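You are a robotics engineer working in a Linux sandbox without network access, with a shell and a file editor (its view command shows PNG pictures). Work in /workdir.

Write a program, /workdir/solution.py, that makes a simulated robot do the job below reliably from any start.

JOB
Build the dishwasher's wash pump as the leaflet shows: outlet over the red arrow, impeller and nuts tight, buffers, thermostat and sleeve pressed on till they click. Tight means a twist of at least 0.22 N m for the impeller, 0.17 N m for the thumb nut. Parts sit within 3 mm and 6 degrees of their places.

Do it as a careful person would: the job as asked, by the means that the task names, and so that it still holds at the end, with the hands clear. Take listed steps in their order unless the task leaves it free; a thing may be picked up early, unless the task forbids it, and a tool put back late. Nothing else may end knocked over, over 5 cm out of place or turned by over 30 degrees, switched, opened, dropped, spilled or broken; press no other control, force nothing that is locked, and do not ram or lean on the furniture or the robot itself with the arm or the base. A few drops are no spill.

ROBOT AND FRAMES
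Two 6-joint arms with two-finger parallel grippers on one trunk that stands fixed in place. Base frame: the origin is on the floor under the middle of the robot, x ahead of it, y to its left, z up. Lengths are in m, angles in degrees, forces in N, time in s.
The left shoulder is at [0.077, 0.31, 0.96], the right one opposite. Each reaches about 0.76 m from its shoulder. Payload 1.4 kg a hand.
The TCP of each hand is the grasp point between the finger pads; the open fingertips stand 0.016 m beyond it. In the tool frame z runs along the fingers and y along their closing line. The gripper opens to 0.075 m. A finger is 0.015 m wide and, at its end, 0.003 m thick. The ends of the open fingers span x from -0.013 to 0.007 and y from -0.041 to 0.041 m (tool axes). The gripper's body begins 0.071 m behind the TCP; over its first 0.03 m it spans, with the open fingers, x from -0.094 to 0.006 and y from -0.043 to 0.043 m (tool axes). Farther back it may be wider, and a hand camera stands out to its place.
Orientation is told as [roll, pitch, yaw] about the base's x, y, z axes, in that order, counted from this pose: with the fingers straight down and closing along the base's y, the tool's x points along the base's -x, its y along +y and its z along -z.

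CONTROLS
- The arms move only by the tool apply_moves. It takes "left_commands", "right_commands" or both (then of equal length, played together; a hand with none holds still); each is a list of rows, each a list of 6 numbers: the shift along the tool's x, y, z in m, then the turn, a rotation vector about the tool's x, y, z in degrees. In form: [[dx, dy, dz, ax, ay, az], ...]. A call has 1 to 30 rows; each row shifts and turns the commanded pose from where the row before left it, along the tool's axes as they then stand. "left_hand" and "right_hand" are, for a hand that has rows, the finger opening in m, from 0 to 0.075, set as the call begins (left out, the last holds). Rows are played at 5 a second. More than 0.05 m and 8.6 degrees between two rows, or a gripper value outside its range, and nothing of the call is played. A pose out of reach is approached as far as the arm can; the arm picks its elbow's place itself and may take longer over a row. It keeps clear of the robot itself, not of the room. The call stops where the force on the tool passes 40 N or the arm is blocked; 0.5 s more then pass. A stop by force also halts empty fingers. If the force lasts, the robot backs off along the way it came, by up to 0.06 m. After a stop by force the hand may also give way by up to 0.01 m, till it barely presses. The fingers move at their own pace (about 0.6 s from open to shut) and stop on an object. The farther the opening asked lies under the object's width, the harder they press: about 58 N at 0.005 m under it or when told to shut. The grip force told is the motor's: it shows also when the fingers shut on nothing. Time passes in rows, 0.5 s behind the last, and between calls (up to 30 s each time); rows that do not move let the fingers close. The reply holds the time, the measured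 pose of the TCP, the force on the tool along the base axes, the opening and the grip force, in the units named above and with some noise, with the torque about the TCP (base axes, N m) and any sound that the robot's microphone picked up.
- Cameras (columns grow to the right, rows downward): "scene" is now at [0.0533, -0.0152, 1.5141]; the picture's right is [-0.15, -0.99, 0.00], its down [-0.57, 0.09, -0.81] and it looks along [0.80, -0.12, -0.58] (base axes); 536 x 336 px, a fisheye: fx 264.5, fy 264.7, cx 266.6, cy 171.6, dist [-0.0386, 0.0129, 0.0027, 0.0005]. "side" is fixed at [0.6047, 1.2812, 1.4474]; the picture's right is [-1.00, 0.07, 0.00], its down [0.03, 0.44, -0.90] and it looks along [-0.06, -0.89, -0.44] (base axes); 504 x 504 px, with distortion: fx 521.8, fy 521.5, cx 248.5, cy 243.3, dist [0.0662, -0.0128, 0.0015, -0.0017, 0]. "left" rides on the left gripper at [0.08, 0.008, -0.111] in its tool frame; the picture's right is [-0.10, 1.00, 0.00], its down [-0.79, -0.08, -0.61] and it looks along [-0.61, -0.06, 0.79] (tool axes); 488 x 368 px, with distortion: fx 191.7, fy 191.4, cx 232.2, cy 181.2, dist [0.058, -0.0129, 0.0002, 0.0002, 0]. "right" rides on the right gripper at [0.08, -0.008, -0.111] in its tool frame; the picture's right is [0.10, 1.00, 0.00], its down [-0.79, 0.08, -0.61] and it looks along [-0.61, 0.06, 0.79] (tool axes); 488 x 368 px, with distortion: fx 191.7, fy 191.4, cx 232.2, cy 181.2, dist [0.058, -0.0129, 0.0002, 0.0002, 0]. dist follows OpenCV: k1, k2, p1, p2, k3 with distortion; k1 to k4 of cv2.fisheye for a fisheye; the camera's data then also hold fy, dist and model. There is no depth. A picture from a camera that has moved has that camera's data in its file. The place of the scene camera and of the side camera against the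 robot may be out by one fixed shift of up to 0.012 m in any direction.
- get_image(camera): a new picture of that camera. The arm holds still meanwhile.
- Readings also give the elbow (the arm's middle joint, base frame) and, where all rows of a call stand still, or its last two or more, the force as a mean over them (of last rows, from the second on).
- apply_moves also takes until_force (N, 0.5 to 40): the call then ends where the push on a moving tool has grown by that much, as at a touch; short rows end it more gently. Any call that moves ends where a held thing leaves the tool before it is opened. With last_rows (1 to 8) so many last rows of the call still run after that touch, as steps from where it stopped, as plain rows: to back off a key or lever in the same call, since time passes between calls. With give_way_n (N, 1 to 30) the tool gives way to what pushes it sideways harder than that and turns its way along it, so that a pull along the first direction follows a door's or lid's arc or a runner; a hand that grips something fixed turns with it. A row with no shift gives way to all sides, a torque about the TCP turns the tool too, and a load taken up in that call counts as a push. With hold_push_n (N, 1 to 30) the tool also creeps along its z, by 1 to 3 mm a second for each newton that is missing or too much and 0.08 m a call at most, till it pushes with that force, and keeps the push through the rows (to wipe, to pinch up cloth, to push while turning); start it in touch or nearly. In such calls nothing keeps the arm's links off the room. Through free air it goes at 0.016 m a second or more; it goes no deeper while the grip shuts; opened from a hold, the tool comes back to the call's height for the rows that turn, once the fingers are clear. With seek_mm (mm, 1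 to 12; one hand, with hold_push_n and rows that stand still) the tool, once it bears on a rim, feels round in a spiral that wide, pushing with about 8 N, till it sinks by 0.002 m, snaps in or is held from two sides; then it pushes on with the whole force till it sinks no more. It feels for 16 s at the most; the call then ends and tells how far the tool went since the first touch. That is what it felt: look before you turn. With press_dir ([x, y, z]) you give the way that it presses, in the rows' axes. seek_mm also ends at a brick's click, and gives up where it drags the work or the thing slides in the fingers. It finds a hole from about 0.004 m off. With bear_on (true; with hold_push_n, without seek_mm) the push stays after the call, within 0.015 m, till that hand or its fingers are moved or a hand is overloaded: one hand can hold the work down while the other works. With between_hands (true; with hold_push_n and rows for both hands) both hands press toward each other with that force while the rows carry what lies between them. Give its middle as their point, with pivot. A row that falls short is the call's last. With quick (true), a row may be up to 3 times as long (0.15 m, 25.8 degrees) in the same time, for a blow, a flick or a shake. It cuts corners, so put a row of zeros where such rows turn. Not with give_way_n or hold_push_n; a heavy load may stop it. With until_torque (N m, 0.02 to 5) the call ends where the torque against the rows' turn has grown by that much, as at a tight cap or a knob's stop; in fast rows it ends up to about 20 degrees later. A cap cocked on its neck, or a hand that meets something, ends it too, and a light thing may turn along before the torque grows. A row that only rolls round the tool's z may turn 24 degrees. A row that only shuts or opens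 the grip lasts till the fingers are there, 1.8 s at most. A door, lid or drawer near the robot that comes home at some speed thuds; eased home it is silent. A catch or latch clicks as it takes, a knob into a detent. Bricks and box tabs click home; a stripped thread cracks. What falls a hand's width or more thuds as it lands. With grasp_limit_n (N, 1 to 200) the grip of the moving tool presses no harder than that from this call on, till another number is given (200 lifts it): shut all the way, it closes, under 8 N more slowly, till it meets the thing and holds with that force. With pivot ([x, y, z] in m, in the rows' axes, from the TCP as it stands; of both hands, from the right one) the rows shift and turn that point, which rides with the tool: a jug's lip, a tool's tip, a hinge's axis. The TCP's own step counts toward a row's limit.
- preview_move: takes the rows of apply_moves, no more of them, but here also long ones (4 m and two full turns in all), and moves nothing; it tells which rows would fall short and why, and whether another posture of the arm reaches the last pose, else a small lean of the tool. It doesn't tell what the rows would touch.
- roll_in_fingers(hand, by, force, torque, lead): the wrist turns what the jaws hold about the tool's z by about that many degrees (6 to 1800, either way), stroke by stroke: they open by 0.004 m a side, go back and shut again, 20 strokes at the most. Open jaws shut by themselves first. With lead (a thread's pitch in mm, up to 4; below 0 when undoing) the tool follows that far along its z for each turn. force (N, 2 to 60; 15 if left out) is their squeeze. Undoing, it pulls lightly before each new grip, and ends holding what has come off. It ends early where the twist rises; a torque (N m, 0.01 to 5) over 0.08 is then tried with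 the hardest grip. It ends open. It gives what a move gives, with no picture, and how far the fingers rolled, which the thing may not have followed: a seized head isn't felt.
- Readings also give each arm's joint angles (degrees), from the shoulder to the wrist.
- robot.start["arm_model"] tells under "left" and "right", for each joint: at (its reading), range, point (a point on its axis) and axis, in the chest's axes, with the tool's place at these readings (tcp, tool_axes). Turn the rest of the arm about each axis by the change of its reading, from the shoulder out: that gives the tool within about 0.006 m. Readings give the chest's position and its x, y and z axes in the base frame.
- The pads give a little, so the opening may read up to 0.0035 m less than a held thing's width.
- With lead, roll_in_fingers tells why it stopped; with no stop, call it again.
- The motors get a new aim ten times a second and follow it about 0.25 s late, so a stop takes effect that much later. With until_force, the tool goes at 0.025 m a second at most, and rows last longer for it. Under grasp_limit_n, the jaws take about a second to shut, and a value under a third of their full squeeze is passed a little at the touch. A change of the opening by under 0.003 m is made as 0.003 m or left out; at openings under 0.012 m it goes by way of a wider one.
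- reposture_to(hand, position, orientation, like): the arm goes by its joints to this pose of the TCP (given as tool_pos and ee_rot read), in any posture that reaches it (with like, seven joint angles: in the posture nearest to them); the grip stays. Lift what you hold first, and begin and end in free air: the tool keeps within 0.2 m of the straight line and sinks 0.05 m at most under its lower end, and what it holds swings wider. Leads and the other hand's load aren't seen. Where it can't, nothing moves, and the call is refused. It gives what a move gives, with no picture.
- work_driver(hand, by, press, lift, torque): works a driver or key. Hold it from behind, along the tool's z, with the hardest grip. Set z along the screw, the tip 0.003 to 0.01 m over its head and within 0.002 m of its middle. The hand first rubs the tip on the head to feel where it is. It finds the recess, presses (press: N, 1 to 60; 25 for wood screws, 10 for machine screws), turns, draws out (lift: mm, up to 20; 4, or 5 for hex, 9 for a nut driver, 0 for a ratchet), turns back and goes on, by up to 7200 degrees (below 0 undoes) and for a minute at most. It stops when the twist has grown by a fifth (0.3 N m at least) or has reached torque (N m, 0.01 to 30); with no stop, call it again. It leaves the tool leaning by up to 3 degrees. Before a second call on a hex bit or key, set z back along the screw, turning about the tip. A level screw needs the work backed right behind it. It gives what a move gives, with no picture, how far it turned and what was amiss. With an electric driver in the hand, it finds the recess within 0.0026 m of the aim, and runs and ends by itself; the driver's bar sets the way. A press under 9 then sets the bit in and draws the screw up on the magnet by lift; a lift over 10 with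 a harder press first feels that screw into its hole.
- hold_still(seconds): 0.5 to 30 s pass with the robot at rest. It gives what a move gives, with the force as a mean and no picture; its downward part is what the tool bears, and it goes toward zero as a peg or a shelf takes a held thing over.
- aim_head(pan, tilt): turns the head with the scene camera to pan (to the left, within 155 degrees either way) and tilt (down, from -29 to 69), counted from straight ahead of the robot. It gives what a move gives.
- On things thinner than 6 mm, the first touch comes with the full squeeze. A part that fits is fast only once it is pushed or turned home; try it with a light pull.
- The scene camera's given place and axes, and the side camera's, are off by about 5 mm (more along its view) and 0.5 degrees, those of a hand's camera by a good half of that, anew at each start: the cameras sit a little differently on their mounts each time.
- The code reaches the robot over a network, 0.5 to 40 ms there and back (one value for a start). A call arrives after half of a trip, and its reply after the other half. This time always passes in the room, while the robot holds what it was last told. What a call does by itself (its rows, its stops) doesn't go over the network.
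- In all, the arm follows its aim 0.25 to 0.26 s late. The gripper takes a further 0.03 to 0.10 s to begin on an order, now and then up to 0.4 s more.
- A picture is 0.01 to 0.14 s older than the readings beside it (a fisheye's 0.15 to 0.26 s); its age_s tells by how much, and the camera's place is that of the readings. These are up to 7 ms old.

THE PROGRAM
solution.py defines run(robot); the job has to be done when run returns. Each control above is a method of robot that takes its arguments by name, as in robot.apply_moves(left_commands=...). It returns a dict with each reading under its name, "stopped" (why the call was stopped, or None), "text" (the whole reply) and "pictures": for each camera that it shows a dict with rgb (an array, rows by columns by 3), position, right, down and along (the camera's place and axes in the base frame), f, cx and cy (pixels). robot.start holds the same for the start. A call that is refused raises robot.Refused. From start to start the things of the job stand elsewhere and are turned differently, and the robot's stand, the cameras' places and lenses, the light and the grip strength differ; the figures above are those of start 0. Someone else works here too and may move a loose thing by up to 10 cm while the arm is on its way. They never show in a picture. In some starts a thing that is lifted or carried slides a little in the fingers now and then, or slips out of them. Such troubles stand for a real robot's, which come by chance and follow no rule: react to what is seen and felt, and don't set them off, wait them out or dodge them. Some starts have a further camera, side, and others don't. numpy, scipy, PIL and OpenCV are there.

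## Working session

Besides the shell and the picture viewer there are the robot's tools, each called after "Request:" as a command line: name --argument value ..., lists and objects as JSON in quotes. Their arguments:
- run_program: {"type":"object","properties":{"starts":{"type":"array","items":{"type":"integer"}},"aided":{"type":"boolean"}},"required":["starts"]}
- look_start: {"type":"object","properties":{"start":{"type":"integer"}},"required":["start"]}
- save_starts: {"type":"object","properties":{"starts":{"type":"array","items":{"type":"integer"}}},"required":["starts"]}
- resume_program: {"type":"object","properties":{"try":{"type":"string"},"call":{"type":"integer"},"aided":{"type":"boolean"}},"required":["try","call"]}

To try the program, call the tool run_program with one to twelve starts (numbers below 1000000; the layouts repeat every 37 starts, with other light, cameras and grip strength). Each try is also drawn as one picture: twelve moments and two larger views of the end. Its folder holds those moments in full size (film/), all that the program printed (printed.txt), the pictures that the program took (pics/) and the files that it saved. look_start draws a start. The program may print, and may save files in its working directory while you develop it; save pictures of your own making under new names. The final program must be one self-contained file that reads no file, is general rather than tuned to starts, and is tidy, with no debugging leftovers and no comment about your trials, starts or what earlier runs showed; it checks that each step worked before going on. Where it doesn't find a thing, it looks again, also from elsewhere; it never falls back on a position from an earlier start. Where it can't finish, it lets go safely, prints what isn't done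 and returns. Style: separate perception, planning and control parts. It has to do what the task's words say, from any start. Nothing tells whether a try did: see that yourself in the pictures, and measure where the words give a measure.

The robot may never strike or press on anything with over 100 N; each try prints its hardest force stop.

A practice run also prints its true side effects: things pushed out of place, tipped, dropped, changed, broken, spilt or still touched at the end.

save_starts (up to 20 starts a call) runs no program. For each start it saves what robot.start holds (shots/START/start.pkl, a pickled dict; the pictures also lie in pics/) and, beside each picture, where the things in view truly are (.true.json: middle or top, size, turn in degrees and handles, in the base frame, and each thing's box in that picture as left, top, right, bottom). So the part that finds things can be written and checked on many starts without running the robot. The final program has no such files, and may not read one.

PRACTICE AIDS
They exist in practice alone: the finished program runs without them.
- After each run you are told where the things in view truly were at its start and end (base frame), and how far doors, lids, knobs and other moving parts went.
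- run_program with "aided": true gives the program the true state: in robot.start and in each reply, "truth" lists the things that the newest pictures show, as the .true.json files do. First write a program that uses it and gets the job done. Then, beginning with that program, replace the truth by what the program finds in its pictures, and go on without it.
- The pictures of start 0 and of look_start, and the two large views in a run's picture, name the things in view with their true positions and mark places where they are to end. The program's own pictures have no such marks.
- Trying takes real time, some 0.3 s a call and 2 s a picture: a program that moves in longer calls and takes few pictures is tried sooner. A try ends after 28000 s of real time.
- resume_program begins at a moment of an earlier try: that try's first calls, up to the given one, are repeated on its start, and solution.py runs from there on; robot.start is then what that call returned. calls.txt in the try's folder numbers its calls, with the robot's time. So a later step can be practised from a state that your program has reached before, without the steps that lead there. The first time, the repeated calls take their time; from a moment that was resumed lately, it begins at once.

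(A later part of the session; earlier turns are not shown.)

```bash
cd /workdir; cat src/a_geometry.py src/b_models.py
```

```text
"""Assembles the dishwasher's wash pump with two arms.

Lengths are in mm and angles in radians, except where a name or a comment says degrees.
Poses are 4 x 4 matrices; a twist is (shift of the origin, turn).

Parts of the file: geometry, models, perception, planning, control, skills, the job.
"""
import contextlib
import itertools
from collections import namedtuple

import cv2
import numpy as np
from scipy.spatial import ConvexHull, cKDTree
from scipy.spatial.transform import Rotation

# =============================================================================================
# Geometry and kinematics
# =============================================================================================

DEG = np.pi / 180
X, Y, Z = np.eye(3)
SIGN = {'left': 1, 'right': -1}
OTHER = {'left': 'right', 'right': 'left'}
FINGERS_DOWN = np.diag([-1., 1., -1.])
JOINT_AXES = (Z, Y, Y, Y, X, Z)
LINKS = np.array([(20, 0, 0), (0, 0, 264), (245, 0, 60), (0, 0, -74), (0, 0, 0), (-44, 0, -166.3)])
JOINT_LOW = np.array([-130, -85, -60, -176, -86, -116]) * DEG
JOINT_HIGH = np.array([130, 100, 84, -3, 86, 116]) * DEG
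STIFFNESS = np.array([1.25, 1.25, 1.25, .29, .29, .29]) / DEG  # N m per radian
STRETCH = 507.0  # from the shoulder to the wrist, with the elbow still a little bent


class Trouble(Exception):
    """A step did not work out."""


class Crowded(Trouble):
    """The robot found no room for a move."""


class Slipped(Trouble):
    """A held thing has left the fingers, or seems to have."""


class Lost(Trouble):
    """A thing is nowhere in sight."""


def norm(vectors):
    return np.sqrt(np.sum(np.square(vectors), axis=-1))


def skew(v):
    return np.array([[0, -v[2], v[1]], [v[2], 0, -v[0]], [-v[1], v[0], 0]])


def rotation(vector):
    return cv2.Rodrigues(np.array(vector, float))[0]


def rotation_vector(matrix):
    return Rotation.from_matrix(matrix).as_rotvec()


def pose(place=(0, 0, 0), axes=None):
    result = np.eye(4)
    result[:3, 3] = place
    if axes is not None:
        result[:3, :3] = axes
    return result


def turned(vector):
    return pose(axes=rotation(vector))


def inverse(a):
    return pose(-a[:3, :3].T @ a[:3, 3], a[:3, :3].T)


def transform(a, points):
    return np.asarray(points, float) @ a[:3, :3].T + a[:3, 3]


def raised(a, height):
    return pose(Z * height) @ a


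def between(a, b, share):
    turn = rotation_vector(b[:3, :3] @ a[:3, :3].T)
    return pose(a[:3, 3] + share * (b[:3, 3] - a[:3, 3]), rotation(turn * share) @ a[:3, :3])


def difference(goal, a):
    """Shift and turn that bring pose a to the goal."""
    return np.r_[goal[:3, 3] - a[:3, 3], rotation_vector(goal[:3, :3] @ a[:3, :3].T)]


def twist_at(point):
    """Matrix that expresses a twist as the shift of the given point and the turn."""
    result = np.eye(6)
    result[:3, 3:] = -skew(point)
    return result


def wrap(angle):
    return (angle + np.pi) % (2 * np.pi) - np.pi


def polar(radius, angle, height=0.):
    angle = np.asarray(angle, float)
    return np.stack([radius * np.cos(angle), radius * np.sin(angle), height + 0 * angle], -1)


def ring(radius, height=0., count=10):
    return polar(radius, np.arange(count) * 2 * np.pi / count, height)


def bearing(vector):
    return np.arctan2(vector[1], vector[0])


def sine_between(a, b):
    return norm(np.cross(a, b)) / norm(a) / norm(b)


def tilt_of(a):
    return np.arccos(np.clip(a[2, 2], -1, 1))


def is_tipped(a):
    return tilt_of(a) > 60 * DEG


def is_lying(a):
    return abs(a[2, 2]) < .5


def hand_axes(heading, lean):
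    """Tool axes for fingers that point down and lean forward, toward the heading."""
    return rotation(Z * heading) @ rotation(-Y * lean) @ FINGERS_DOWN


def shoulder(side):
    return np.array([60., 300. * SIGN[side], 960.])


def chain(side, q):
    """Tool pose, joint places and joint axes for joint angles q."""
    place, axes = shoulder(side), np.eye(3)
    places, directions = np.empty((6, 3)), np.empty((6, 3))
    for k in range(6):
        places[k], directions[k] = place, axes @ JOINT_AXES[k]
        axes = axes @ rotation(JOINT_AXES[k] * q[k])
        place = place + axes @ LINKS[k]
    return pose(place, axes @ FINGERS_DOWN), places, directions


def forward(side, q):
    return chain(side, q)[0]


def jacobian(side, q, point=None):
    """Shift of a point that rides with the tool (the TCP if none), and turn, for each joint."""
    tool, places, directions = chain(side, q)
    point = tool[:3, 3] if point is None else point
    return np.vstack([np.cross(directions, point - places).T, directions.T])


def solve_joints(side, tool):
    """Joint angles for a tool pose, and how far it lies inside the arm's range (about mm)."""
    axes = tool[:3, :3] @ FINGERS_DOWN
    wrist = tool[:3, 3] - axes @ LINKS[5] - shoulder(side)
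    swing = bearing(wrist)
    axes = rotation(-Z * swing) @ axes
    pitch, sway = np.arctan2(axes[0, 2], axes[2, 2]), -np.arcsin(np.clip(axes[1, 2], -1, 1))
    roll = bearing((rotation(Y * pitch) @ rotation(X * sway)).T @ axes[:, 0])
    out = np.hypot(*wrist[:2]) - LINKS[0, 0] - LINKS[3, 2] * np.sin(pitch)
    up = wrist[2] - LINKS[3, 2] * np.cos(pitch)
    upper, lower, span = norm(LINKS[1]), norm(LINKS[2]), np.hypot(out, up)
    bend = np.arccos(np.clip((span ** 2 - upper ** 2 - lower ** 2) / (2 * upper * lower), -1, 1))
    lift = np.arctan2(out, up) - np.arctan2(lower * np.sin(bend), upper + lower * np.cos(bend))
    elbow = bend - np.arctan2(LINKS[2, 0], LINKS[2, 2])
    q = np.array([swing, lift, elbow, pitch - lift - elbow, sway, roll])
    return q, min(STRETCH - span, np.min(np.minimum(q - JOINT_LOW, JOINT_HIGH - q)) / DEG)


def gravity_torques(side, q):
    """Rough torques (N m) that the arm's own weight puts on its joints."""
    tool, places, directions = chain(side, q)
    masses = ((1, (places[1] + places[2]) / 2, 1.0), (2, (places[2] + places[3]) / 2, 0.9),
              (2, places[3], 0.4), (5, transform(tool, (-30, 0, -130)), 1.1))
    torques = np.zeros(6)
    for last, centre, kilograms in masses:
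        arm = centre - places[:last + 1]
        axes = directions[:last + 1]
        torques[:last + 1] += kilograms * 9.81e-3 * (arm[:, 0] * axes[:, 1] - arm[:, 1] * axes[:, 0])
    return torques


def lead_for(side, q, force, point):
    """How far the joints' aims must lie ahead of q to push with a force at a point of the tool."""
    slope = jacobian(side, q, transform(forward(side, q), point))
    return slope[:3].T @ force / 1000 / STIFFNESS


def reported_tool(reply, side):
    axes = Rotation.from_euler('xyz', reply[side + '_ee_rot'], degrees=True).as_matrix()
    return pose(np.multiply(reply[side + '_tool_pos'], 1000), axes @ FINGERS_DOWN)


def reported_joints(reply, side):
    """Joint angles that agree best with both the rounded tool pose and the rounded angles."""
    a, s = reply[side + '_joint angles'], SIGN[side]
    q = np.array([-s * a[0], a[1], a[3] - 90, a[4] - 90, s * (a[5] - 90), s * a[6]]) * DEG
    weights = np.repeat([.6, 1 / DEG], 3)
    slope = jacobian(side, q) * weights[:, None]
    miss = difference(reported_tool(reply, side), forward(side, q)) * weights
    return q + np.linalg.solve(slope.T @ slope + np.eye(6) / DEG ** 2, slope.T @ miss)


def reported_camera(picture):
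    axes = np.column_stack([picture['right'], picture['down'], picture['along']])
    return pose(np.multiply(picture['position'], 1000), Rotation.from_matrix(axes).as_matrix())


# =============================================================================================
# Models of the parts, the bench and the robot
# =============================================================================================

BEVEL = .2
# Edges that the cameras look for: T, t top outer and inner, B, b bottom, S side outline.
Tube = namedtuple('Tube', 'inner outer bottom top edges x y', defaults=('', 0., 0.))
# A line counts only from the side that `facing` points to, if that is given.
Line = namedtuple('Line', 'start end facing', defaults=(None,))


class Shape:
    """A rigid thing made of upright tubes and straight lines, standing on its own z = 0."""

    def __init__(self, tubes, lines=(), folds=0, limbs=()):
        self.tubes, self.lines = list(tubes), list(lines)
        self.limbs = limbs  # further shapes, each with its pose in this one
        self.folds = folds  # looks alike this many times in a full turn; 0 if it is round
        self.solids = np.array([t[:4] + t[5:] for t in self.tubes], float).reshape(-1, 6)
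        self.cloud = self._surface_points()
        self.height = self.cloud[:, 2].max()
        self.radius = norm(self.cloud[:, :2]).max()
        self.middle = Z * self.height / 2

    def _surface_points(self, step=4.):
        points = []
        for t in self.tubes:
            angles = np.linspace(0, 2 * np.pi, int(2 * np.pi * t.outer / step) + 5, endpoint=False)
            levels = np.linspace(t.top, t.bottom, int((t.top - t.bottom) / (2 * step)) + 2)
            rings = [(t.outer, z) for z in levels]
            rings += [(r, t.top) for r in np.arange(t.inner, t.outer - 1, 2 * step)]
            points += [polar(r, angles, z) + (t.x, t.y, 0) for r, z in rings]
        for line in self.lines:
            count = int(norm(np.subtract(line.end, line.start)) / step) + 2
            points.append(np.linspace(line.start, line.end, count))
        return np.concatenate(points + [transform(at, limb.cloud) for at, limb in self.limbs])

    def edges(self, eye, step):
        """Points and tangents along the edges as seen from the eye, `step` radians apart."""
        points, tangents = [np.empty((0, 3))], [np.empty((0, 3))]

        def add_line(start, end):
            start, along = np.array(start, float), np.subtract(end, start)
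            sight = start + along / 2 - eye
            count = int(np.clip(norm(np.cross(along, sight)) / (sight @ sight) / step, 1, 60))
            points.append(start + np.outer((np.arange(count) + .5) / count, along))
            tangents.append(np.tile(along / norm(along), (count, 1)))

        for t in self.tubes:
            centre = np.array([t.x, t.y, 0.])
            for mark, radius, z in (('T', t.outer, t.top - BEVEL), ('t', t.inner, t.top - BEVEL),
                                    ('B', t.outer, t.bottom + BEVEL), ('b', t.inner, t.bottom + BEVEL)):
                if mark in t.edges:
                    count = np.clip(5.5 * radius / norm(centre + Z * z - eye) / step, 8, 120)
                    angles = np.linspace(0, 2 * np.pi, int(count), endpoint=False)
                    points.append(polar(radius, angles, z) + centre)
                    tangents.append(polar(1, angles + np.pi / 2))
            if 'S' in t.edges and norm((eye - centre)[:2]) > t.outer:
                spread = np.arccos(t.outer / norm((eye - centre)[:2]))
                for foot in polar(t.outer, bearing(eye - centre) + np.array([-spread, spread])):
                    add_line(centre + foot + Z * t.bottom, centre + foot + Z * t.top)
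        for line in self.lines:
            if line.facing is None or (eye - line.start) @ line.facing > 0:
                add_line(line.start, line.end)
        for at, limb in self.limbs:
            own_points, own_tangents = limb.edges(transform(np.linalg.inv(at), eye), step)
            points.append(transform(at, own_points))
            tangents.append(own_tangents @ at[:3, :3].T)
        return np.concatenate(points), np.concatenate(tangents)

    def on_outline(self, points, tangents, eye):
        """Which edge points have something else than this shape on one side, seen from the eye?"""
        rays = points - eye
        across = np.cross(rays, tangents)
        across *= 1.2 / (norm(across)[:, None] + 1e-9)
        return ~np.all([self.hides(eye + 2 * (rays + way * across), eye) for way in (1, -1)], axis=0)

    def hides(self, points, eye, skin=.35):
        """Which of the points does this shape hide from the eye?"""
        inner, outer, bottom, top, x, y = self.solids.T
        ray = eye - points
        rise = np.where(abs(ray[:, 2:]) < 1e-6, 1e-6, ray[:, 2:])
        low, high = (bottom + skin - points[:, 2:]) / rise, (top - skin - points[:, 2:]) / rise
        enter, leave = np.maximum(np.minimum(low, high), 0), np.minimum(np.maximum(low, high), 1)
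        dx, dy = points[:, :1] - x, points[:, 1:2] - y
        a = ray[:, :1] ** 2 + ray[:, 1:2] ** 2 + 1e-9
        b, c = dx * ray[:, :1] + dy * ray[:, 1:2], dx ** 2 + dy ** 2
        nearest, first, last = ((a * s + 2 * b) * s + c for s in
                                (np.minimum(np.maximum(-b / a, enter), leave), enter, leave))
        bore = np.where(inner > 0, (inner + skin) ** 2, -1)
        hidden = np.any((leave > enter) & (nearest < (outer - skin) ** 2)
                        & (np.maximum(first, last) > bore), axis=1)
        for at, limb in self.limbs:
            back = np.linalg.inv(at)
            hidden |= limb.hides(transform(back, points), transform(back, eye))
        return hidden

    def squashed(self, direction, ratio):
        return Shape([], limbs=[(pose(axes=np.eye(3) - (1 - ratio) * np.outer(direction, direction)), self)])


class Hull:
    """A convex piece of the robot."""

    def __init__(self, corners):
        self.corners = np.array(corners, float)
        planes = np.unique(ConvexHull(self.corners).equations.round(5), axis=0)
        self.normals, self.offsets = planes[:, :3], planes[:, 3]

    def distance(self, points):
        return np.max(points @ self.normals.T + self.offsets, axis=1)

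    def hides(self, points, eye, skin):
        start = points @ self.normals.T + self.offsets - skin
        end = self.normals @ eye + self.offsets - skin
        crossing = start / np.where(abs(start - end) < 1e-9, 1e-9, start - end)
        enter = np.max(np.where(start > 0, np.where(end < 0, crossing, 2), 0), axis=1)
        leave = np.min(np.where((start <= 0) & (end > 0), crossing, 1), axis=1)
        return enter < leave


def box(xs, ys, zs):
    return Hull(list(itertools.product(xs, ys, zs)))


def slab_outline(half, bottom, top, corner):
    """The outline of a flat rectangular thing: the foot of near sides, the top of far ones."""
    lines = []
    for outward, along in ((X, Y), (-X, Y), (Y, X), (-Y, X)):
        middle, reach = outward * (*half, 0), along * (*half, 0) - along * corner
        lines += [Line(middle - reach + Z * z, middle + reach + Z * z, outward * way)
                  for z, way in ((bottom, 1), (top, -1))]
    return lines


TABLE_HEIGHT = 740.
TRAY_FLOOR, TRAY_RIM = 4., 10.7
TRAYS = {'left tray': (-6.5, 290.5, 0), 'right tray': (-6.5, -291., 0)}  # in the bench's frame
TRAY_HALF = (157.5, 129.)
TRAY_OUTLINE = slab_outline(TRAY_HALF, 0, TRAY_RIM, 12)
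HOLDER = (-45.5, 31.)  # the thermostat's stand on the right tray
TABLE_FRONT, TABLE_SIDE = -205., 570.
LEAFLET_FOOT, LEAFLET_SIDE, LEAFLET_TOP = 165., 340., 280.

STUDS = [tuple(p[:2]) for p in polar(56., np.array([0, 120, 240]) * DEG)]
PINS = [(-52., -85.7), (-52., 85.7)]
CUP, SOCKET = (40.2, 81.9), (-34., 0.)
ARROW = [(46.5, -56.7, 8.3), (53.3, -91.8, 8.3), (26.5, -68.3, 8.3)]
BASE_HALF, BASE_TOP = (80., 110.), 8.3
OUTLET = pose(Z * 29, rotation(Z * -60.5 * DEG) @ rotation(Y * 90 * DEG))

SHAPES = {
    'left tray': Shape([Tube(0, 20, TRAY_FLOOR, 12, '', 94.5, -72.5)], TRAY_OUTLINE, folds=1),
    'right tray': Shape([Tube(4, 7, TRAY_FLOOR, 14, '', *HOLDER)], TRAY_OUTLINE, folds=1),
    'motor': Shape(
        [Tube(38.2, 45, 48, 62, 'TtS'), Tube(0, 43, 8, 51), Tube(0, 4, 51, 102.7, 'TS'),
         Tube(15.6, 17, BASE_TOP, 29.1, 'TtBS', *CUP)]
        + [Tube(0, 3.9, BASE_TOP, 20.6, 'TBS', *pin) for pin in PINS]
        + [Tube(0, 9.5, 47.6, 51.7, 'T', *stud) for stud in STUDS]
        + [Tube(0, 2.47, 51.7, 128.1, 'TS', *stud) for stud in STUDS],
        slab_outline(BASE_HALF, 0, BASE_TOP, 4)
        + [Line(ARROW[k - 1], ARROW[k]) for k in range(3)], folds=1),
    'buffer': Shape([Tube(4.2, 11, 0, 1, 'Bb'), Tube(4.2, 11.7, 1, 5.5, 'TBS'), Tube(0, 11, 5.5, 12.7),
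                     Tube(0, 11.2, 12.7, 16.5, 'TS'), Tube(0, 10, 16.5, 19.6, 'TS')]),
    'capacitor': Shape([Tube(0, 14, 0, 51.8, 'TBS'), Tube(0, 14, 31.8, 44, 'TB'),
                        Tube(0, 11.9, 51, 51.9, 'T'), Tube(0, 5, 52, 60)]),
    'slinger': Shape([Tube(4.5, 12, 0, 3, 'TBb'), Tube(4.5, 7.5, 3, 9, 'TtS')]),
    'seal plate': Shape(
        [Tube(5.1, 46.1, 0, 4.6, 'TtB'), Tube(37, 40, 4.5, 13.1, 'TtB'), Tube(38, 39, 13.1, 14),
         Tube(11, 14.9, 4.5, 10.2, 'Tt')]
        + [Tube(3.2, 9.55, 0, 4.45, 'TtB', *stud) for stud in STUDS], folds=3),
    'seal seat': Shape([Tube(4.9, 10.5, 0, 8.2, 'TBbS'), Tube(4.9, 10.2, 8.2, 12.2, 'TtS')]),
    'spring seal': Shape([Tube(4.5, 11.5, 10.8, 14.2, 'TtBS'), Tube(4.5, 9.7, 0, 4, 'BbS'),
                          Tube(4.5, 10.2, 4, 10.8), Tube(4.5, 11.2, 5, 9.8)]),
    'impeller': Shape([Tube(4.3, 26, 0, 4.2, 'TB'), Tube(15, 26, 13.9, 17.2, 'TtB'),
                       Tube(15, 22, 4.2, 13.9)]),
    'gasket': Shape([Tube(40.3, 45.5, 1.8, 2.2, 'Tt'), Tube(41.2, 44.7, 0, 4)]),
    'heater tube': Shape([Tube(32, 36, 0, 27.8, 'TtBS')]),
    'guide ring': Shape([Tube(28, 30.9, 0, 5.4, 'B'), Tube(28, 36, 5.4, 8.4, 'TB'),
                         Tube(28, 31.05, 8.4, 20.2, 'Tt')]),
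    'housing': Shape(
        [Tube(0, 45.7, 0, 43.3, 'BS'), Tube(0, 46.05, 43.3, 47, 'T'), Tube(12.05, 14.5, 47, 74, 'TtBS'),
         Tube(4.95, 6.9, 47, 61.1, 'tBS', *SOCKET)]
        + [Tube(3.4, 9.4, 40, 47.7, 'TtB', *stud) for stud in STUDS],
        folds=1, limbs=[(OUTLET, Shape([Tube(0, 13.1, 46, 76.8, 'TS')]))]),
    'nut': Shape([Tube(3.1, 12, 5, 14, 'TtBS'), Tube(3.1, 6.9, 0, 5, 'BbS')]),
    'sleeve': Shape([Tube(15.7, 23, 0, 3.5, 'TBb'), Tube(15.7, 18.9, 3.5, 39.6, 'TtS')]),
    'thermostat': Shape([Tube(0, 3.95, 0, 9, 'BS'), Tube(0, 7, 9, 25.6, 'TBS'), Tube(0, 4.5, 25.6, 27)]),
    'clamp ring': Shape([Tube(20, 22, 0, 11.9, 'TtBS')]),
}

# A ring of points on a part with its colour, and by how much (log) its brightness may vary.
Patch = namedtuple('Patch', 'radius height colour gloss', defaults=(.3,))
WHITE, GREY, BLACK, STEEL = (215, 203, 188), (112, 106, 106), (28, 26, 23), (138, 127, 113)
BRASS, CREAM, BLUE, NAVY = (150, 105, 36), (225, 205, 148), (45, 90, 155), (55, 76, 120)
PAINT = {
    'buffer': [Patch(5, 19.5, GREY)],
    'capacitor': [Patch(12.8, 52, WHITE), Patch(9, 52, (60, 55, 55), .45)],
    'slinger': [Patch(9.3, 3, BLACK, .4)],
    'seal plate': [Patch(25, 4.5, WHITE)],
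    'seal seat': [Patch(7.2, 12, (238, 228, 218), .2)],
    'spring seal': [Patch(8, 14, STEEL, .35)],
    'impeller': [Patch(20, 17, CREAM)],
    'gasket': [Patch(43, 3, (165, 85, 55), .4)],
    'heater tube': [Patch(34, 28, (190, 182, 172), .35)],
    'guide ring': [Patch(29.5, 20, NAVY, .35)],
    'housing': [Patch(22, 47, (66, 62, 60))],
    'nut': [Patch(8, 14, BRASS, .5)],
    'sleeve': [Patch(15.8, 24, BLACK, .4)],
    'thermostat': [Patch(2.5, 17, (160, 52, 46), .4), Patch(.8, 4, (160, 120, 50), .6)],
    'clamp ring': [Patch(21, 12, (130, 128, 118), .5)],
}
# The tilts (degrees) at which a part that has fallen may come to rest, with the colours that show then.
TIPPED = {
    'buffer': {90: [Patch(11.3, 10, GREY, .4)], 180: [Patch(7.5, 0, GREY, .4)]},
    'capacitor': {90: [Patch(14, 18, WHITE), Patch(14, 38, BLUE, .4)]},
    'slinger': {180: [Patch(8.3, 0, BLACK, .4)]},
    'seal seat': {90: [Patch(10.5, 4, BLUE, .4), Patch(10.2, 10.3, WHITE)], 180: [Patch(7.7, 0, BLUE, .4)]},
    'spring seal': {90: [Patch(11.3, 10, STEEL, .6), Patch(9.7, 2, BLACK, .5)], 180: [Patch(7, 0, BLACK, .5)]},
    'impeller': {90: [Patch(26, 2, CREAM, .5), Patch(26, 15.5, CREAM, .5)], 180: [Patch(18, 0, CREAM)]},
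    'nut': {90: [Patch(12, 9.5, BRASS, .5)], 180: [Patch(9.5, 5, BRASS, .5)]},
    'sleeve': {96: [Patch(18.9, 20, BLACK, .4)], 180: [Patch(19.3, 0, BLACK, .4)]},
}
DULL = {'slinger': .25, 'sleeve': .25, 'housing': .5}  # how well edges show inside a dark part's outline
PARTS = list(PAINT) + ['buffer', 'nut', 'nut']
GASKET_RAILS = 8.

TRUNK = np.array([(-10, 0, z, 125) for z in range(700, 1200, 60)], float)  # balls
DECK = box((-155, 155), (-430, 430), (795, 862))  # the robot's shelf under its shoulders
FULL_OPENING = 75.
# Cuts through a finger: z, far x, near x, thickness.
FINGER_CUTS = [(16.5, -7, 6, 1.8), (6, -13, 7, 3.3), (-9, -22, 7, 4.8), (-27, -40, 7, 11),
               (-48, -93, 7, 22), (-71, -93, 7, 22)]
FINGER = [Hull([(x, y, z) for z, far, near, thick in FINGER_CUTS[a:b]
                for x in (far, near) for y in (0, thick)]) for a, b in ((0, 3), (2, 4), (3, 6))]
PALM = [box((-94, 8), (-50, 50), (-86, -63)),
        Hull([p + (-44, 0, 0) for z in (-86, -200) for p in polar(33, np.arange(8) * 45 * DEG, z)])]
CAMERA_MOUNT = [box((-14, 76), (-16, 16), (-130, -113)), box((72, 110), (-22, 22), (-135, -100))]
# The outline of the open fingers as the left hand's own camera sees it.
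FINGER_OUTLINES = [
    [(0.4, 37.89, 16.8), (-6.6, 37.99, 16.3), (-12.6, 37.42, 6.3), (-21.6, 37.2, -8.7), (-39.6, 38.69, -26.7)],
    [(6.9, 39.36, 15.3), (6.9, 43.45, -8.2), (6.9, 46.84, -19.2), (6.9, 54.09, -36.0)],
    [(3.4, -37.99, 16.8), (-6.6, -38.04, 16.3), (-12.6, -37.35, 6.3), (-21.6, -36.83, -8.7), (-39.6, -38.47, -26.7)],
    [(6.9, -39.28, 15.3), (6.9, -43.36, -8.2), (6.9, -46.87, -19.2), (6.9, -54.09, -36.0)],
    [(5.4, 6.6, -63.2), (5.4, 21.6, -63.2)],
    [(6.4, -2.4, -74.1), (6.4, -15.4, -74.1)]]


def rest_tilts(name):
    return np.array([90] if name == 'thermostat' else [0, *TIPPED.get(name, ())]) * DEG


def rest_tilt(name, tilt):
    """The tilt at which a part comes to rest if it is let go at this one."""
    return min(rest_tilts(name), key=lambda rest: abs(rest - tilt))


def paint_of(name, there):
    """The patches that show on a part in this pose."""
    return TIPPED.get(name, {}).get(round(rest_tilt(name, tilt_of(there)) / DEG), PAINT.get(name, ()))


def grounded(name, there):
    """The pose raised or lowered so that the part's lowest point is at z = 0."""
    return raised(there, -transform(there, SHAPES[name].cloud)[:, 2].min())


def resting_ways(name, fallen=False):
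    """Groups of poses in which a part may rest over a spot; those of a group differ by a turn."""

    def tipped(tilt):
        rest = turned(Y * tilt * DEG)
        rest = grounded(name, rest @ pose(-Z * paint_of(name, rest)[0].height))
        return [turned(Z * a * DEG) @ rest for a in range(0, 360 if is_lying(rest) else 1, 20)]

    if name == 'thermostat':
        return [tipped(90), [pose(Z)]]
    if name == 'gasket':
        return [[pose(Z * GASKET_RAILS)], [pose()]]
    folds = SHAPES[name].folds
    upright = [turned(Z * a * DEG) for a in range(0, 360 // folds if folds else 1, 12)]
    return [upright] + [tipped(tilt) for tilt in TIPPED.get(name, ()) if fallen]


def finger_outline(side):
    mirror = np.array([1, SIGN[side], 1])
    return Shape([], [Line(mirror * a, mirror * b) for outline in FINGER_OUTLINES
                      for a, b in zip(outline, outline[1:])])


def gripper_pieces(opening, with_camera=True):
    """The gripper's hulls, each with the pose that takes tool coordinates into its own."""
    fingers = [(hull, pose(-Y * opening / 2, np.diag([1, s, 1])))
               for s in (1, -1) for hull in FINGER]
    return fingers + [(hull, pose()) for hull in PALM + CAMERA_MOUNT * with_camera]
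```

```bash
cd /workdir; cat src/c_world.py src/d_vision.py
```

```text
# =============================================================================================
# Perception: one Kalman filter holds the arms' errors and the poses of all things
# =============================================================================================

def spread(across, up, tilt, turn):
    """Standard deviations of a pose, from mm and degrees."""
    return np.array([across, across, up, tilt * DEG, tilt * DEG, turn * DEG])


SLIDE = np.array([.7, .05, .7, .1 * DEG, 2 * DEG, .1 * DEG])  # of a thing between the fingers


class Node:
    """A frame whose pose within its parent is estimated; a thing, if it has a shape."""

    def __init__(self, world, name, parent, local, deviation, shape=None):
        self.name, self.parent, self.local, self.shape = name, parent, local, shape
        self.slots = world.reserve(deviation)
        self.misses = 0  # pictures in a row that should have shown the thing and did not
        self.fallen = False  # it may lie any way up, and anywhere
        self.votes = 0.  # evidence for each of the turns in which the thing looks nearly alike

    def locate(self, state, known):
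        """The pose in the room, and how its twist depends on the state."""
        if self not in known:
            above, slope = (self.parent.locate(state, known) if self.parent
                            else (pose(), np.zeros((6, len(state)))))
            here, slope = above @ self.corrected(state), slope.copy()
            slope[:, self.slots] += twist_at(-here[:3, 3]) @ np.kron(np.eye(2), above[:3, :3])
            known[self] = here, slope
        return known[self]

    def corrected(self, state):
        error = state[self.slots]
        return pose(self.local[:3, 3] + error[:3], rotation(error[3:]) @ self.local[:3, :3])


class Hand:
    """The true tool frame: the joint readings plus offsets, sag, backlash and a wandering rest."""

    SLACK = np.array([.12, .08, .08, .15, .15, .15]) * DEG

    def __init__(self, world, side, trunk):
        self.side, self.parent = side, None
        self.mounting = Node(world, 'shoulder', trunk, pose(shoulder(side)), spread(2, 2, .4, .1))
        self.offset = world.reserve(np.array([1, 1, 1.2, 2.5, 2.5, 2.5]) * DEG)
        self.sag = world.reserve(np.array([.001, .05, .06, .3, .3, .1]) * DEG,
                                 np.array([0, .07, .07, .4, .4, .2]) * DEG)
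        self.backlash = world.reserve(np.array([.08, .04, .04, .08, .08, .08]) * DEG,
                                      np.array([-.15, -.02, 0, -.05, -.1, -.1]) * DEG)
        self.slack = world.reserve(self.SLACK)
        self.q, self.sense, self.load = np.zeros(6), np.zeros(6), np.zeros(6)
        self.opening = self.width = FULL_OPENING  # now, and when it last took hold
        self.fingers = Node(world, 'fingers', self, pose(), np.zeros(6), finger_outline(side))

    def bend(self, state, q):
        """True joint angles less the readings."""
        return (state[self.offset] + state[self.sag] * (gravity_torques(self.side, q) + self.load)
                + state[self.backlash] * self.sense + state[self.slack])

    def base(self, state, known):
        above, slope = self.mounting.locate(state, known)
        return above @ pose(-shoulder(self.side)), slope

    def locate(self, state, known):
        if self not in known:
            base, slope = self.base(state, known)
            tool, places, axes = chain(self.side, self.q + self.bend(state, self.q))
            axes, slope = axes @ base[:3, :3].T, slope.copy()
            joints = np.vstack([np.cross(transform(base, places), axes).T, axes.T])
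            torques = gravity_torques(self.side, self.q) + self.load
            for slots, factor in ((self.offset, 1), (self.sag, torques),
                                  (self.backlash, self.sense), (self.slack, 1)):
                slope[:, slots] += joints * factor
            known[self] = base @ tool, slope
        return known[self]


class World:
    """What is known about the robot and the things, with its uncertainty."""

    def __init__(self, start):
        self.state, self.covariance, self.known = np.zeros(0), np.zeros((0, 0)), {}
        self.trunk = Node(self, 'trunk', None, pose(Z * 960), spread(1, 4, .7, 1.5))
        self.floor = Node(self, 'floor', self.trunk, pose(-Z * 960), spread(0, 0, 0, 0))
        self.hands = {side: Hand(self, side, self.floor) for side in SIGN}
        self.cameras = {'scene': Node(self, 'scene', self.floor, pose(), spread(8, 8, .7, .7))}
        for side, hand in self.hands.items():
            mount = inverse(reported_tool(start, side)) @ reported_camera(start['pictures'][side])
            self.cameras[side] = Node(self, side, hand, mount, spread(2.4, 2.6, .25, .25))
        self.bench = Node(self, 'bench', None, pose(), np.zeros(6))
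        self.things = []
        self.trays, self.motor = [self.add(name) for name in TRAYS], self.add('motor')
        self.parts = [self.add(name) for name in PARTS]

    def reserve(self, deviation, mean=0.):
        first, count = len(self.state), len(deviation)
        self.state = np.r_[self.state, np.zeros(count) + mean]
        self.covariance = np.pad(self.covariance, (0, count))
        self.covariance[first:, first:] = np.diag(np.square(deviation))
        self.known = {}
        return slice(first, first + count)

    def pose(self, node):
        return node.locate(self.state, self.known)[0]

    def place(self, node):
        return self.pose(node)[:3, 3]

    def relative(self, node, base):
        return inverse(self.pose(base)) @ self.pose(node)

    def doubt(self, node, base):
        """Standard deviation (mm) of a node's place relative to another, in the worst direction."""
        slope = node.locate(self.state, self.known)[1] - base.locate(self.state, self.known)[1]
        slope = twist_at(self.place(node))[:3] @ slope
        return np.sqrt(np.linalg.eigvalsh(slope @ self.covariance @ slope.T)[-1])

    def family(self, node):
        """A node with all that rides on it."""
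        return [node] + [member for thing in self.things if thing.parent is node
                         for member in self.family(thing)]

    def found(self):
        return [thing for thing in self.things if thing.parent is not None]

    def lay(self, thing, there, deviation):
        """Takes a thing to lie on the bench at this pose in the room."""
        self.put(thing, self.bench, inverse(self.pose(self.bench)) @ there, deviation)

    def lose(self, thing):
        """A thing has fallen, and it isn't known where to."""
        thing.parent, thing.fallen, self.known = None, True, {}

    def snapshot(self):
        return (self.state.copy(), self.covariance.copy(),
                [(thing, thing.parent, thing.local) for thing in self.things])

    def restore(self, snapshot):
        self.state, self.covariance, self.known = snapshot[0].copy(), snapshot[1].copy(), {}
        for thing, parent, local in snapshot[2]:
            thing.parent, thing.local = parent, local

    def correct(self, state, covariance):
        self.state, self.covariance, self.known = state, (covariance + covariance.T) / 2, {}
        for thing in self.things:
            thing.local = thing.corrected(state)
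            state[thing.slots] = 0

    def put(self, node, parent, local, deviation):
        """Forgets what was known of a node's pose and gives it this one."""
        node.parent, node.local, node.shape, self.known = parent, local, SHAPES.get(node.name), {}
        self.state[node.slots] = 0
        self.covariance[node.slots] = self.covariance[:, node.slots] = 0
        self.loosen(node, deviation)

    def loosen(self, node, deviation, spin=0., shift=(0, 0, 0)):
        """Adds to the doubt about a node's pose, also about its own axis and along a shift."""
        turn = spin * node.local[:3, 2] * bool(node.shape and node.shape.folds)
        twists = np.r_[np.diag(deviation), [[0, 0, 0, *turn], [*shift, 0, 0, 0]]]
        self.covariance[node.slots, node.slots] += twists.T @ twists

    def attach(self, node, parent):
        """From now on the node rides with another parent."""
        here, slope = node.locate(self.state, self.known)
        above, parent_slope = parent.locate(self.state, self.known)
        change = np.eye(len(self.state))
        change[node.slots] = (np.kron(np.eye(2), above[:3, :3].T) @ twist_at(here[:3, 3])
                              @ (slope - parent_slope))
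        node.parent, node.local, node.shape = parent, inverse(above) @ here, SHAPES[node.name]
        self.state[node.slots] = 0
        self.correct(self.state, change @ self.covariance @ change.T)

    def measure(self, rows, misses, deviation):
        """Kalman update with linear measurements: rows @ change of state = misses."""
        shared = self.covariance @ rows.T
        gain = shared @ np.linalg.inv(rows @ shared + np.diag(np.square(deviation)))
        self.correct(self.state + gain @ misses, self.covariance - gain @ shared.T)

    def constrain(self, node, base, goal, axes, deviation):
        """Uses contact: in the chosen axes of the base, the node has the goal's pose."""
        above = self.pose(base)
        slope = node.locate(self.state, self.known)[1] - base.locate(self.state, self.known)[1]
        slope = np.kron(np.eye(2), above[:3, :3].T) @ twist_at(self.place(node)) @ slope
        self.measure(slope[axes], difference(goal, self.relative(node, base))[axes], deviation)

    def joints_moved(self, side, q, sense, opening):
        """Takes new joint readings; the farther an arm moves, the less its slack is known."""
        hand = self.hands[side]
        step = np.maximum(abs(q - hand.q) - .15 * DEG, 0)
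        kept = np.exp(-step.sum() / .5 - .05 * (step > 0) - .15 * abs(sense - hand.sense))
        hand.q, hand.sense, hand.opening, self.known = q, sense, opening, {}
        self.state[hand.slack] *= kept
        self.covariance[hand.slack] *= kept[:, None]
        self.covariance[:, hand.slack] *= kept
        self.covariance[hand.slack, hand.slack] += np.diag((1 - kept ** 2) * Hand.SLACK ** 2)

    def arm_frame(self, side):
        return self.hands[side].base(self.state, self.known)[0]

    def joints_for(self, side, tool, near=None):
        """The readings at which a hand truly has this pose, and the margin to the arm's limits."""
        local = inverse(self.arm_frame(side)) @ tool
        q, margin = solve_joints(side, local)
        q = q - self.hands[side].bend(self.state, q if near is None else near)
        return q, min(margin + 3, solve_joints(side, forward(side, q))[1])

    def tool_at(self, side, q):
        return self.arm_frame(side) @ forward(side, q + self.hands[side].bend(self.state, q))

    def add(self, name):
        """A thing that has not been found yet."""
        self.things.append(Node(self, name, None, pose(), np.zeros(6), SHAPES[name]))
        return self.things[-1]

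    def tray_margin(self, points):
        """How far points lie inside the outline of the nearest tray."""
        inside = [TRAY_HALF - abs(transform(inverse(self.pose(tray)), points)[..., :2])
                  for tray in self.trays]
        return np.min(inside, axis=-1).max(axis=0)

    def motor_margin(self, points):
        """How far points lie inside the outline of the motor's base."""
        return np.min(BASE_HALF - abs(transform(inverse(self.pose(self.motor)), points)[..., :2]), axis=-1)

    def support_height(self, points):
        return TABLE_HEIGHT + np.where(self.motor_margin(points) > 0, BASE_TOP,
                                       TRAY_FLOOR * (self.tray_margin(points) > 0))

    def set_over(self, thing, there, place):
        """A pose shifted so that a part rests on what lies under a place, with its middle over it."""
        there = grounded(thing.name, there)
        shift = (place - transform(there, thing.shape.middle)) * (1, 1, 0)
        return pose(shift + Z * self.support_height(place)) @ there


# =============================================================================================
# Perception: fitting the models to pictures
# =============================================================================================

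EDGE_SPACING = 2.5  # pixels between sample points
EDGE_CONTRAST = 9.  # colour step per pixel at which an edge counts half
DIRECTIONS = 8
SEEN = .42  # least quality of a fit that is believed
GONE = .27  # merit under which a thing that should show is taken to be elsewhere
Samples = namedtuple('Samples', 'thing points tangents plainness')


def tone(rgb):
    """Brightness, redness and blueness, as logarithms."""
    return np.log(rgb + 12) @ np.float32([[1 / 3, 1, 0], [1 / 3, -1, -1], [1 / 3, 0, 1]])


class View:
    """A picture with its lens, prepared for edge search."""

    def __init__(self, picture, camera):
        self.camera, self.rgb = camera, picture['rgb'].astype(np.float32)
        self.focal = np.array([picture['f'], picture.get('fy', picture['f'])])
        self.centre = np.array([picture['cx'], picture['cy']])
        self.fisheye = picture.get('model') == 'fisheye'
        self.lens = picture.get('dist', np.zeros(5))
        self.size = np.array(self.rgb.shape[1::-1])
        self.tones, self.responses = tone(self.rgb), {}
        brightness = cv2.GaussianBlur(self.rgb.mean(axis=2), (0, 0), 1.5)
        self.contrast = EDGE_CONTRAST * (.35 + brightness / 170) / self.softness()

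    def softness(self, extra=1.5):
        """Width of the picture's edges in pixels, from how little a further blur flattens them."""
        grey = self.rgb.mean(axis=2)
        sharp, soft = (np.hypot(cv2.Sobel(image, -1, 1, 0), cv2.Sobel(image, -1, 0, 1))
                       for image in (grey, cv2.GaussianBlur(grey, (0, 0), extra)))
        crests = (soft > np.percentile(soft, 93)) & (sharp >= cv2.blur(sharp, (3, 3)) * 1.04)
        ratio = np.clip(np.median(soft[crests] / sharp[crests]), .4, .85)
        return extra * ratio / np.sqrt(1 - ratio ** 2)

    def project(self, points):
        """Pixels of points given in the camera's frame."""
        x, y, z = np.moveaxis(points, -1, 0)
        k = self.lens
        if self.fisheye:
            r = np.hypot(x, y) + 1e-9
            angle = np.arctan2(r, z)
            scale = angle * np.polyval([k[3], k[2], k[1], k[0], 1], angle ** 2) / r
            return np.stack([x * scale, y * scale], -1) * self.focal + self.centre
        a, b = x / np.maximum(z, 1), y / np.maximum(z, 1)
        r2 = np.minimum(a * a + b * b, 4)
        scale = np.polyval([k[4], k[1], k[0], 1], r2) + 2 * k[2] * b + 2 * k[3] * a
        plane = np.stack([a * scale + k[3] * r2, b * scale + k[2] * r2], -1)
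        return plane * self.focal + self.centre

    def contains(self, pixels, border=4):
        return np.all((pixels > border) & (pixels < self.size - 1 - border), axis=-1)

    def read(self, image, pixels, blend=cv2.INTER_LINEAR):
        return cv2.remap(image, pixels.astype(np.float32), None, blend,
                         borderMode=cv2.BORDER_REPLICATE)

    def likeness(self, patch):
        """How well each pixel agrees with a patch's colour, from 0 to 1."""
        if patch not in self.responses:
            wanted = tone(np.float32(patch.colour))
            grain = 1 / np.mean(patch.colour)
            leeway = np.float32([patch.gloss, .045 + grain, .065 + grain]) + np.float32([0, .2, .22]) * abs(wanted)
            miss = np.sum(np.square((self.tones - wanted) / leeway), axis=-1)
            self.responses[patch] = 1 / (1 + np.square(miss / 6))
        return self.responses[patch]

    def response(self, blur):
        """How much each pixel looks like an edge, for each direction of its normal."""
        if blur not in self.responses and blur:
            kernel = np.ones((int(blur) * 2 - 1,) * 2, np.uint8)
            self.responses[blur] = np.array([
                cv2.GaussianBlur(cv2.dilate(layer, kernel), (0, 0), blur * .6)
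                for layer in self.response(0)])
        elif blur not in self.responses:
            du, dv = (cv2.Sobel(self.rgb, cv2.CV_32F, a, 1 - a) / 8 for a in (1, 0))
            angles = np.arange(DIRECTIONS) * np.pi / DIRECTIONS
            steps = np.array([norm(du * np.float32(np.cos(a)) + dv * np.float32(np.sin(a)))
                              for a in angles])
            steps = np.maximum(steps - np.roll(steps, DIRECTIONS // 2, axis=0), 0)
            around = cv2.GaussianBlur(steps.max(axis=0), (0, 0), 2.5)
            self.responses[0] = steps / (steps + (self.contrast + around) * .6)
        return self.responses[blur]

    def edge_score(self, pixels, normals, blur):
        """Summed edge response for each of several placings of the same sample points."""
        layer = np.round(bearing(normals.T).T / np.pi * DIRECTIONS).astype(int) % DIRECTIONS
        pixels = np.clip(pixels, 0, self.size - 1) + layer[..., None] * (0, self.size[1])
        return self.read(self.response(blur).reshape(-1, self.size[0]), pixels).sum(axis=1)

    def nearest_edges(self, pixels, normals, width):
        """Distance along each normal to the likeliest edge, and how far to trust it."""
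        reach = int(2 * width + 1) + .5
        steps = np.arange(-reach, reach + .1, .5)
        across = pixels[:, None] + steps[:, None] * normals[:, None]
        along = (normals[:, ::-1] * (1, -1))[:, None]
        profile = sum(self.read(self.rgb, across + s * along, cv2.INTER_CUBIC) for s in (-1, 0, 1))
        slope = norm(profile[:, 2:] - profile[:, :-2]) / 3
        before, here, after, steps = slope[:, :-2], slope[:, 1:-1], slope[:, 2:], steps[2:-2]
        contrast = self.read(self.contrast, pixels[None])[0]
        merit = ((here >= before) & (here > after)) * here / (here + 2 * contrast[:, None])
        merit = merit * np.exp(-.5 * (steps / width) ** 2)
        best = np.arange(len(pixels)), merit.argmax(axis=1)
        a, b, c = before[best], here[best], after[best]
        offsets = steps[best[1]] + .5 * np.clip(.5 * (a - c) / (a - 2 * b + c - 1e-9), -1, 1)
        strength = (merit[best] > 0) * b ** 2 / (b ** 2 + contrast ** 2)
        return offsets, strength / (1 + (offsets / (.8 * width)) ** 2) ** 2


class Fitter:
    """Moves the world's estimate till the models' edges lie on those of one picture."""

    def __init__(self, world, view):
        self.world, self.view = world, view
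        self.random = np.random.default_rng(0)

    def hidden(self, points, eye, ignore=None):
        """Which of the points (in the room) are behind a thing, a gripper or the robot's deck?"""
        world = self.world
        result = DECK.hides(points, eye, 0)
        centre = points.mean(axis=0)
        sight, extent = centre - eye, norm(points - centre).max()
        for thing in world.found():
            if thing is not ignore:
                local = inverse(world.pose(thing))
                middle = transform(world.pose(thing), thing.shape.middle) - eye
                miss = norm(middle - sight * np.clip(middle @ sight / (sight @ sight), 0, 1))
                if miss < extent + np.hypot(thing.shape.radius, thing.shape.height / 2):
                    result |= thing.shape.hides(transform(local, points), transform(local, eye))
        for hand in world.hands.values():
            tool = inverse(world.pose(hand))
            own = self.view.camera.parent is hand
            for hull, shift in gripper_pieces(hand.opening, with_camera=not own):
                local = shift @ tool
                result |= hull.hides(transform(local, points), transform(local, eye), .8)
        return result

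    def sample(self, things):
        """The edge points of these things that should be in the picture."""
        world, view = self.world, self.view
        eye, found = world.place(view.camera), []
        for thing in things:
            here = world.pose(thing)
            own_eye = transform(inverse(here), eye)
            points, tangents = thing.shape.edges(own_eye, EDGE_SPACING / view.focal[0])
            seen = transform(world.relative(thing, view.camera), points)
            keep = view.contains(view.project(seen)) & (seen[:, 2] > .45 * norm(seen))
            if keep.any() and thing.name != 'fingers':
                keep[keep] = ~self.hidden(transform(here, points[keep]), eye)
            if keep.sum() >= 8:
                points, tangents, plainness = points[keep], tangents[keep], np.ones(keep.sum())
                if thing.name in DULL:
                    plainness[~thing.shape.on_outline(points, tangents, own_eye)] = DULL[thing.name]
                found.append(Samples(thing, points, tangents, plainness))
        return found

    def linearise(self, samples, state):
        """Pixels and normals of the samples, and their change with each thing's own twist."""
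        known, result = {}, []
        camera, camera_slope = self.view.camera.locate(state, known)
        for thing, points, tangents, _ in samples:
            here, slope = thing.locate(state, known)
            points = transform(here, points)
            centre = points.mean(axis=0)
            seen = transform(inverse(camera), points)
            pixels, *shifted = self.view.project(seen + np.r_[[0 * X], camera[:3, :3] * .1][:, None])
            flow = np.stack(shifted, -1) * 10 - pixels[..., None] * 10
            along = np.einsum('nij,nj->ni', flow, tangents @ here[:3, :3].T)
            normals = along[:, ::-1] * (-1, 1) / (norm(along)[:, None] + 1e-9)
            flow = np.concatenate([flow, np.cross((points - centre)[:, None], flow)], axis=2)
            result.append((pixels, normals, flow, twist_at(centre) @ (slope - camera_slope),
                           self.model_error(thing, points - centre, centre - camera[:3, 3])))
        return result

    def model_error(self, thing, offsets, sight):
        """Covariance of the twist by which even a perfect fit of a thing may be off. The depth
        is worst for a part between the camera's own fingers, which hide its sides."""
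        pixel = norm(sight) / self.view.focal[0]
        size, direction = np.sqrt(np.mean(norm(offsets) ** 2)), sight / norm(sight)
        gripped = thing.name in PAINT and thing.parent is self.view.camera.parent
        depth = (.08 + .08 * pixel) / size * norm(sight) * (3 if gripped else 1)
        error = np.diag(np.repeat([(.05 + .1 * pixel) ** 2, ((.1 + .15 * pixel) / size) ** 2], 3))
        error[:3, :3] += np.outer(direction, direction) * depth ** 2
        return error

    def search(self, samples):
        """The likeliest state within the uncertainty, found without gradients."""
        world, view = self.world, self.view
        pixels, normals, flows, slopes, _ = zip(*self.linearise(samples, world.state))
        slope = np.vstack(slopes)
        shared = world.covariance @ slope.T
        values, vectors = np.linalg.eigh(slope @ shared)
        values, vectors = values[values > 1e-12], vectors[:, values > 1e-12]
        root = vectors * np.sqrt(values)
        flow = np.concatenate([f @ root[6 * k:6 * k + 6] for k, f in enumerate(flows)])
        every = max(1, len(flow) // 250)
        pixels, normals = np.concatenate(pixels)[::every], np.concatenate(normals)[::every]
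        flow = flow[::every].reshape(2 * len(pixels), -1)
        _, sizes, modes = np.linalg.svd(flow, full_matrices=False)
        sizes = sizes / np.sqrt(len(pixels))
        if sizes[0] < .6:
            return world.state
        modes, sizes = modes[sizes > .3][:8], sizes[sizes > .3][:8]
        flow = (flow @ modes.T).T.astype(np.float32)

        def best_of(tries, blur, count):
            moved = pixels + (tries.astype(np.float32) @ flow).reshape(len(tries), -1, 2)
            score = view.edge_score(moved, normals, blur) * every - .5 * norm(tries) ** 2
            return tries[np.argsort(-score)[:count]]

        blur = next((b for b in (1, 2, 3) if np.prod(np.maximum(2.5 * sizes / b, 1)) < 3000), 5)
        count = int(np.clip(np.prod(np.maximum(3 * sizes / blur, 1)), 60, 5000))
        tries = self.random.normal(size=(count, len(sizes))) * np.minimum(sizes / blur, 1.25)
        tries = best_of(np.r_[tries, 0 * tries[:1]], blur, 16)
        for blur, step in [(b, b) for b in (5, 3, 3, 2, 2, 1, 1) if b <= blur] + [(0, .6), (0, .35)]:
            noise = self.random.normal(size=(len(tries), 20, len(sizes)))
            noise[:, 0] = 0
            near = tries[:, None] + noise * np.minimum(.7 * step / sizes, .7)
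            tries = best_of(near.reshape(-1, len(sizes)), blur, 12)
        return world.state + shared @ (vectors / np.sqrt(values)) @ (tries[0] @ modes)

    def fit(self, things):
        """Updates the world; returns the quality (0 to 1) of each thing that is in view."""
        world = self.world
        samples = self.sample(things)
        if not samples:
            return {}
        prior, state = world.state, self.search(samples)
        if state is not prior:
            world.state, world.known = state, {}
            samples = self.sample(things) or samples
            world.state, world.known = prior, {}
        for width in (1.6, 1.3, 1.1, 1., 1.):
            size = 6 * len(samples)
            information, pull, slopes, quality = np.zeros((size, size)), np.zeros(size), [], {}
            for k, (pixels, normals, flow, slope, error) in enumerate(self.linearise(samples, state)):
                offsets, weights = self.view.nearest_edges(pixels, normals, width)
                quality[samples[k].thing] = mean = np.average(weights, weights=samples[k].plainness)
                weights *= np.clip((mean - SEEN) / .12 + .7, 0, 1) / .4 ** 2
                rows = np.einsum('ni,nij->nj', normals, flow)
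                block, own = rows.T @ (rows * weights[:, None]), slice(6 * k, 6 * k + 6)
                damping = np.linalg.inv(np.eye(6) + block @ error)
                information[own, own] = damping @ block
                pull[own] = damping @ rows.T @ (weights * offsets)
                slopes.append(slope)
            slope = np.vstack(slopes)
            shared = world.covariance @ slope.T
            gain = shared @ np.linalg.inv(np.eye(size) + information @ slope @ shared)
            state = prior + gain @ (pull + information @ slope @ (state - prior))
        world.correct(state, world.covariance - gain @ information @ shared.T)
        return quality
```

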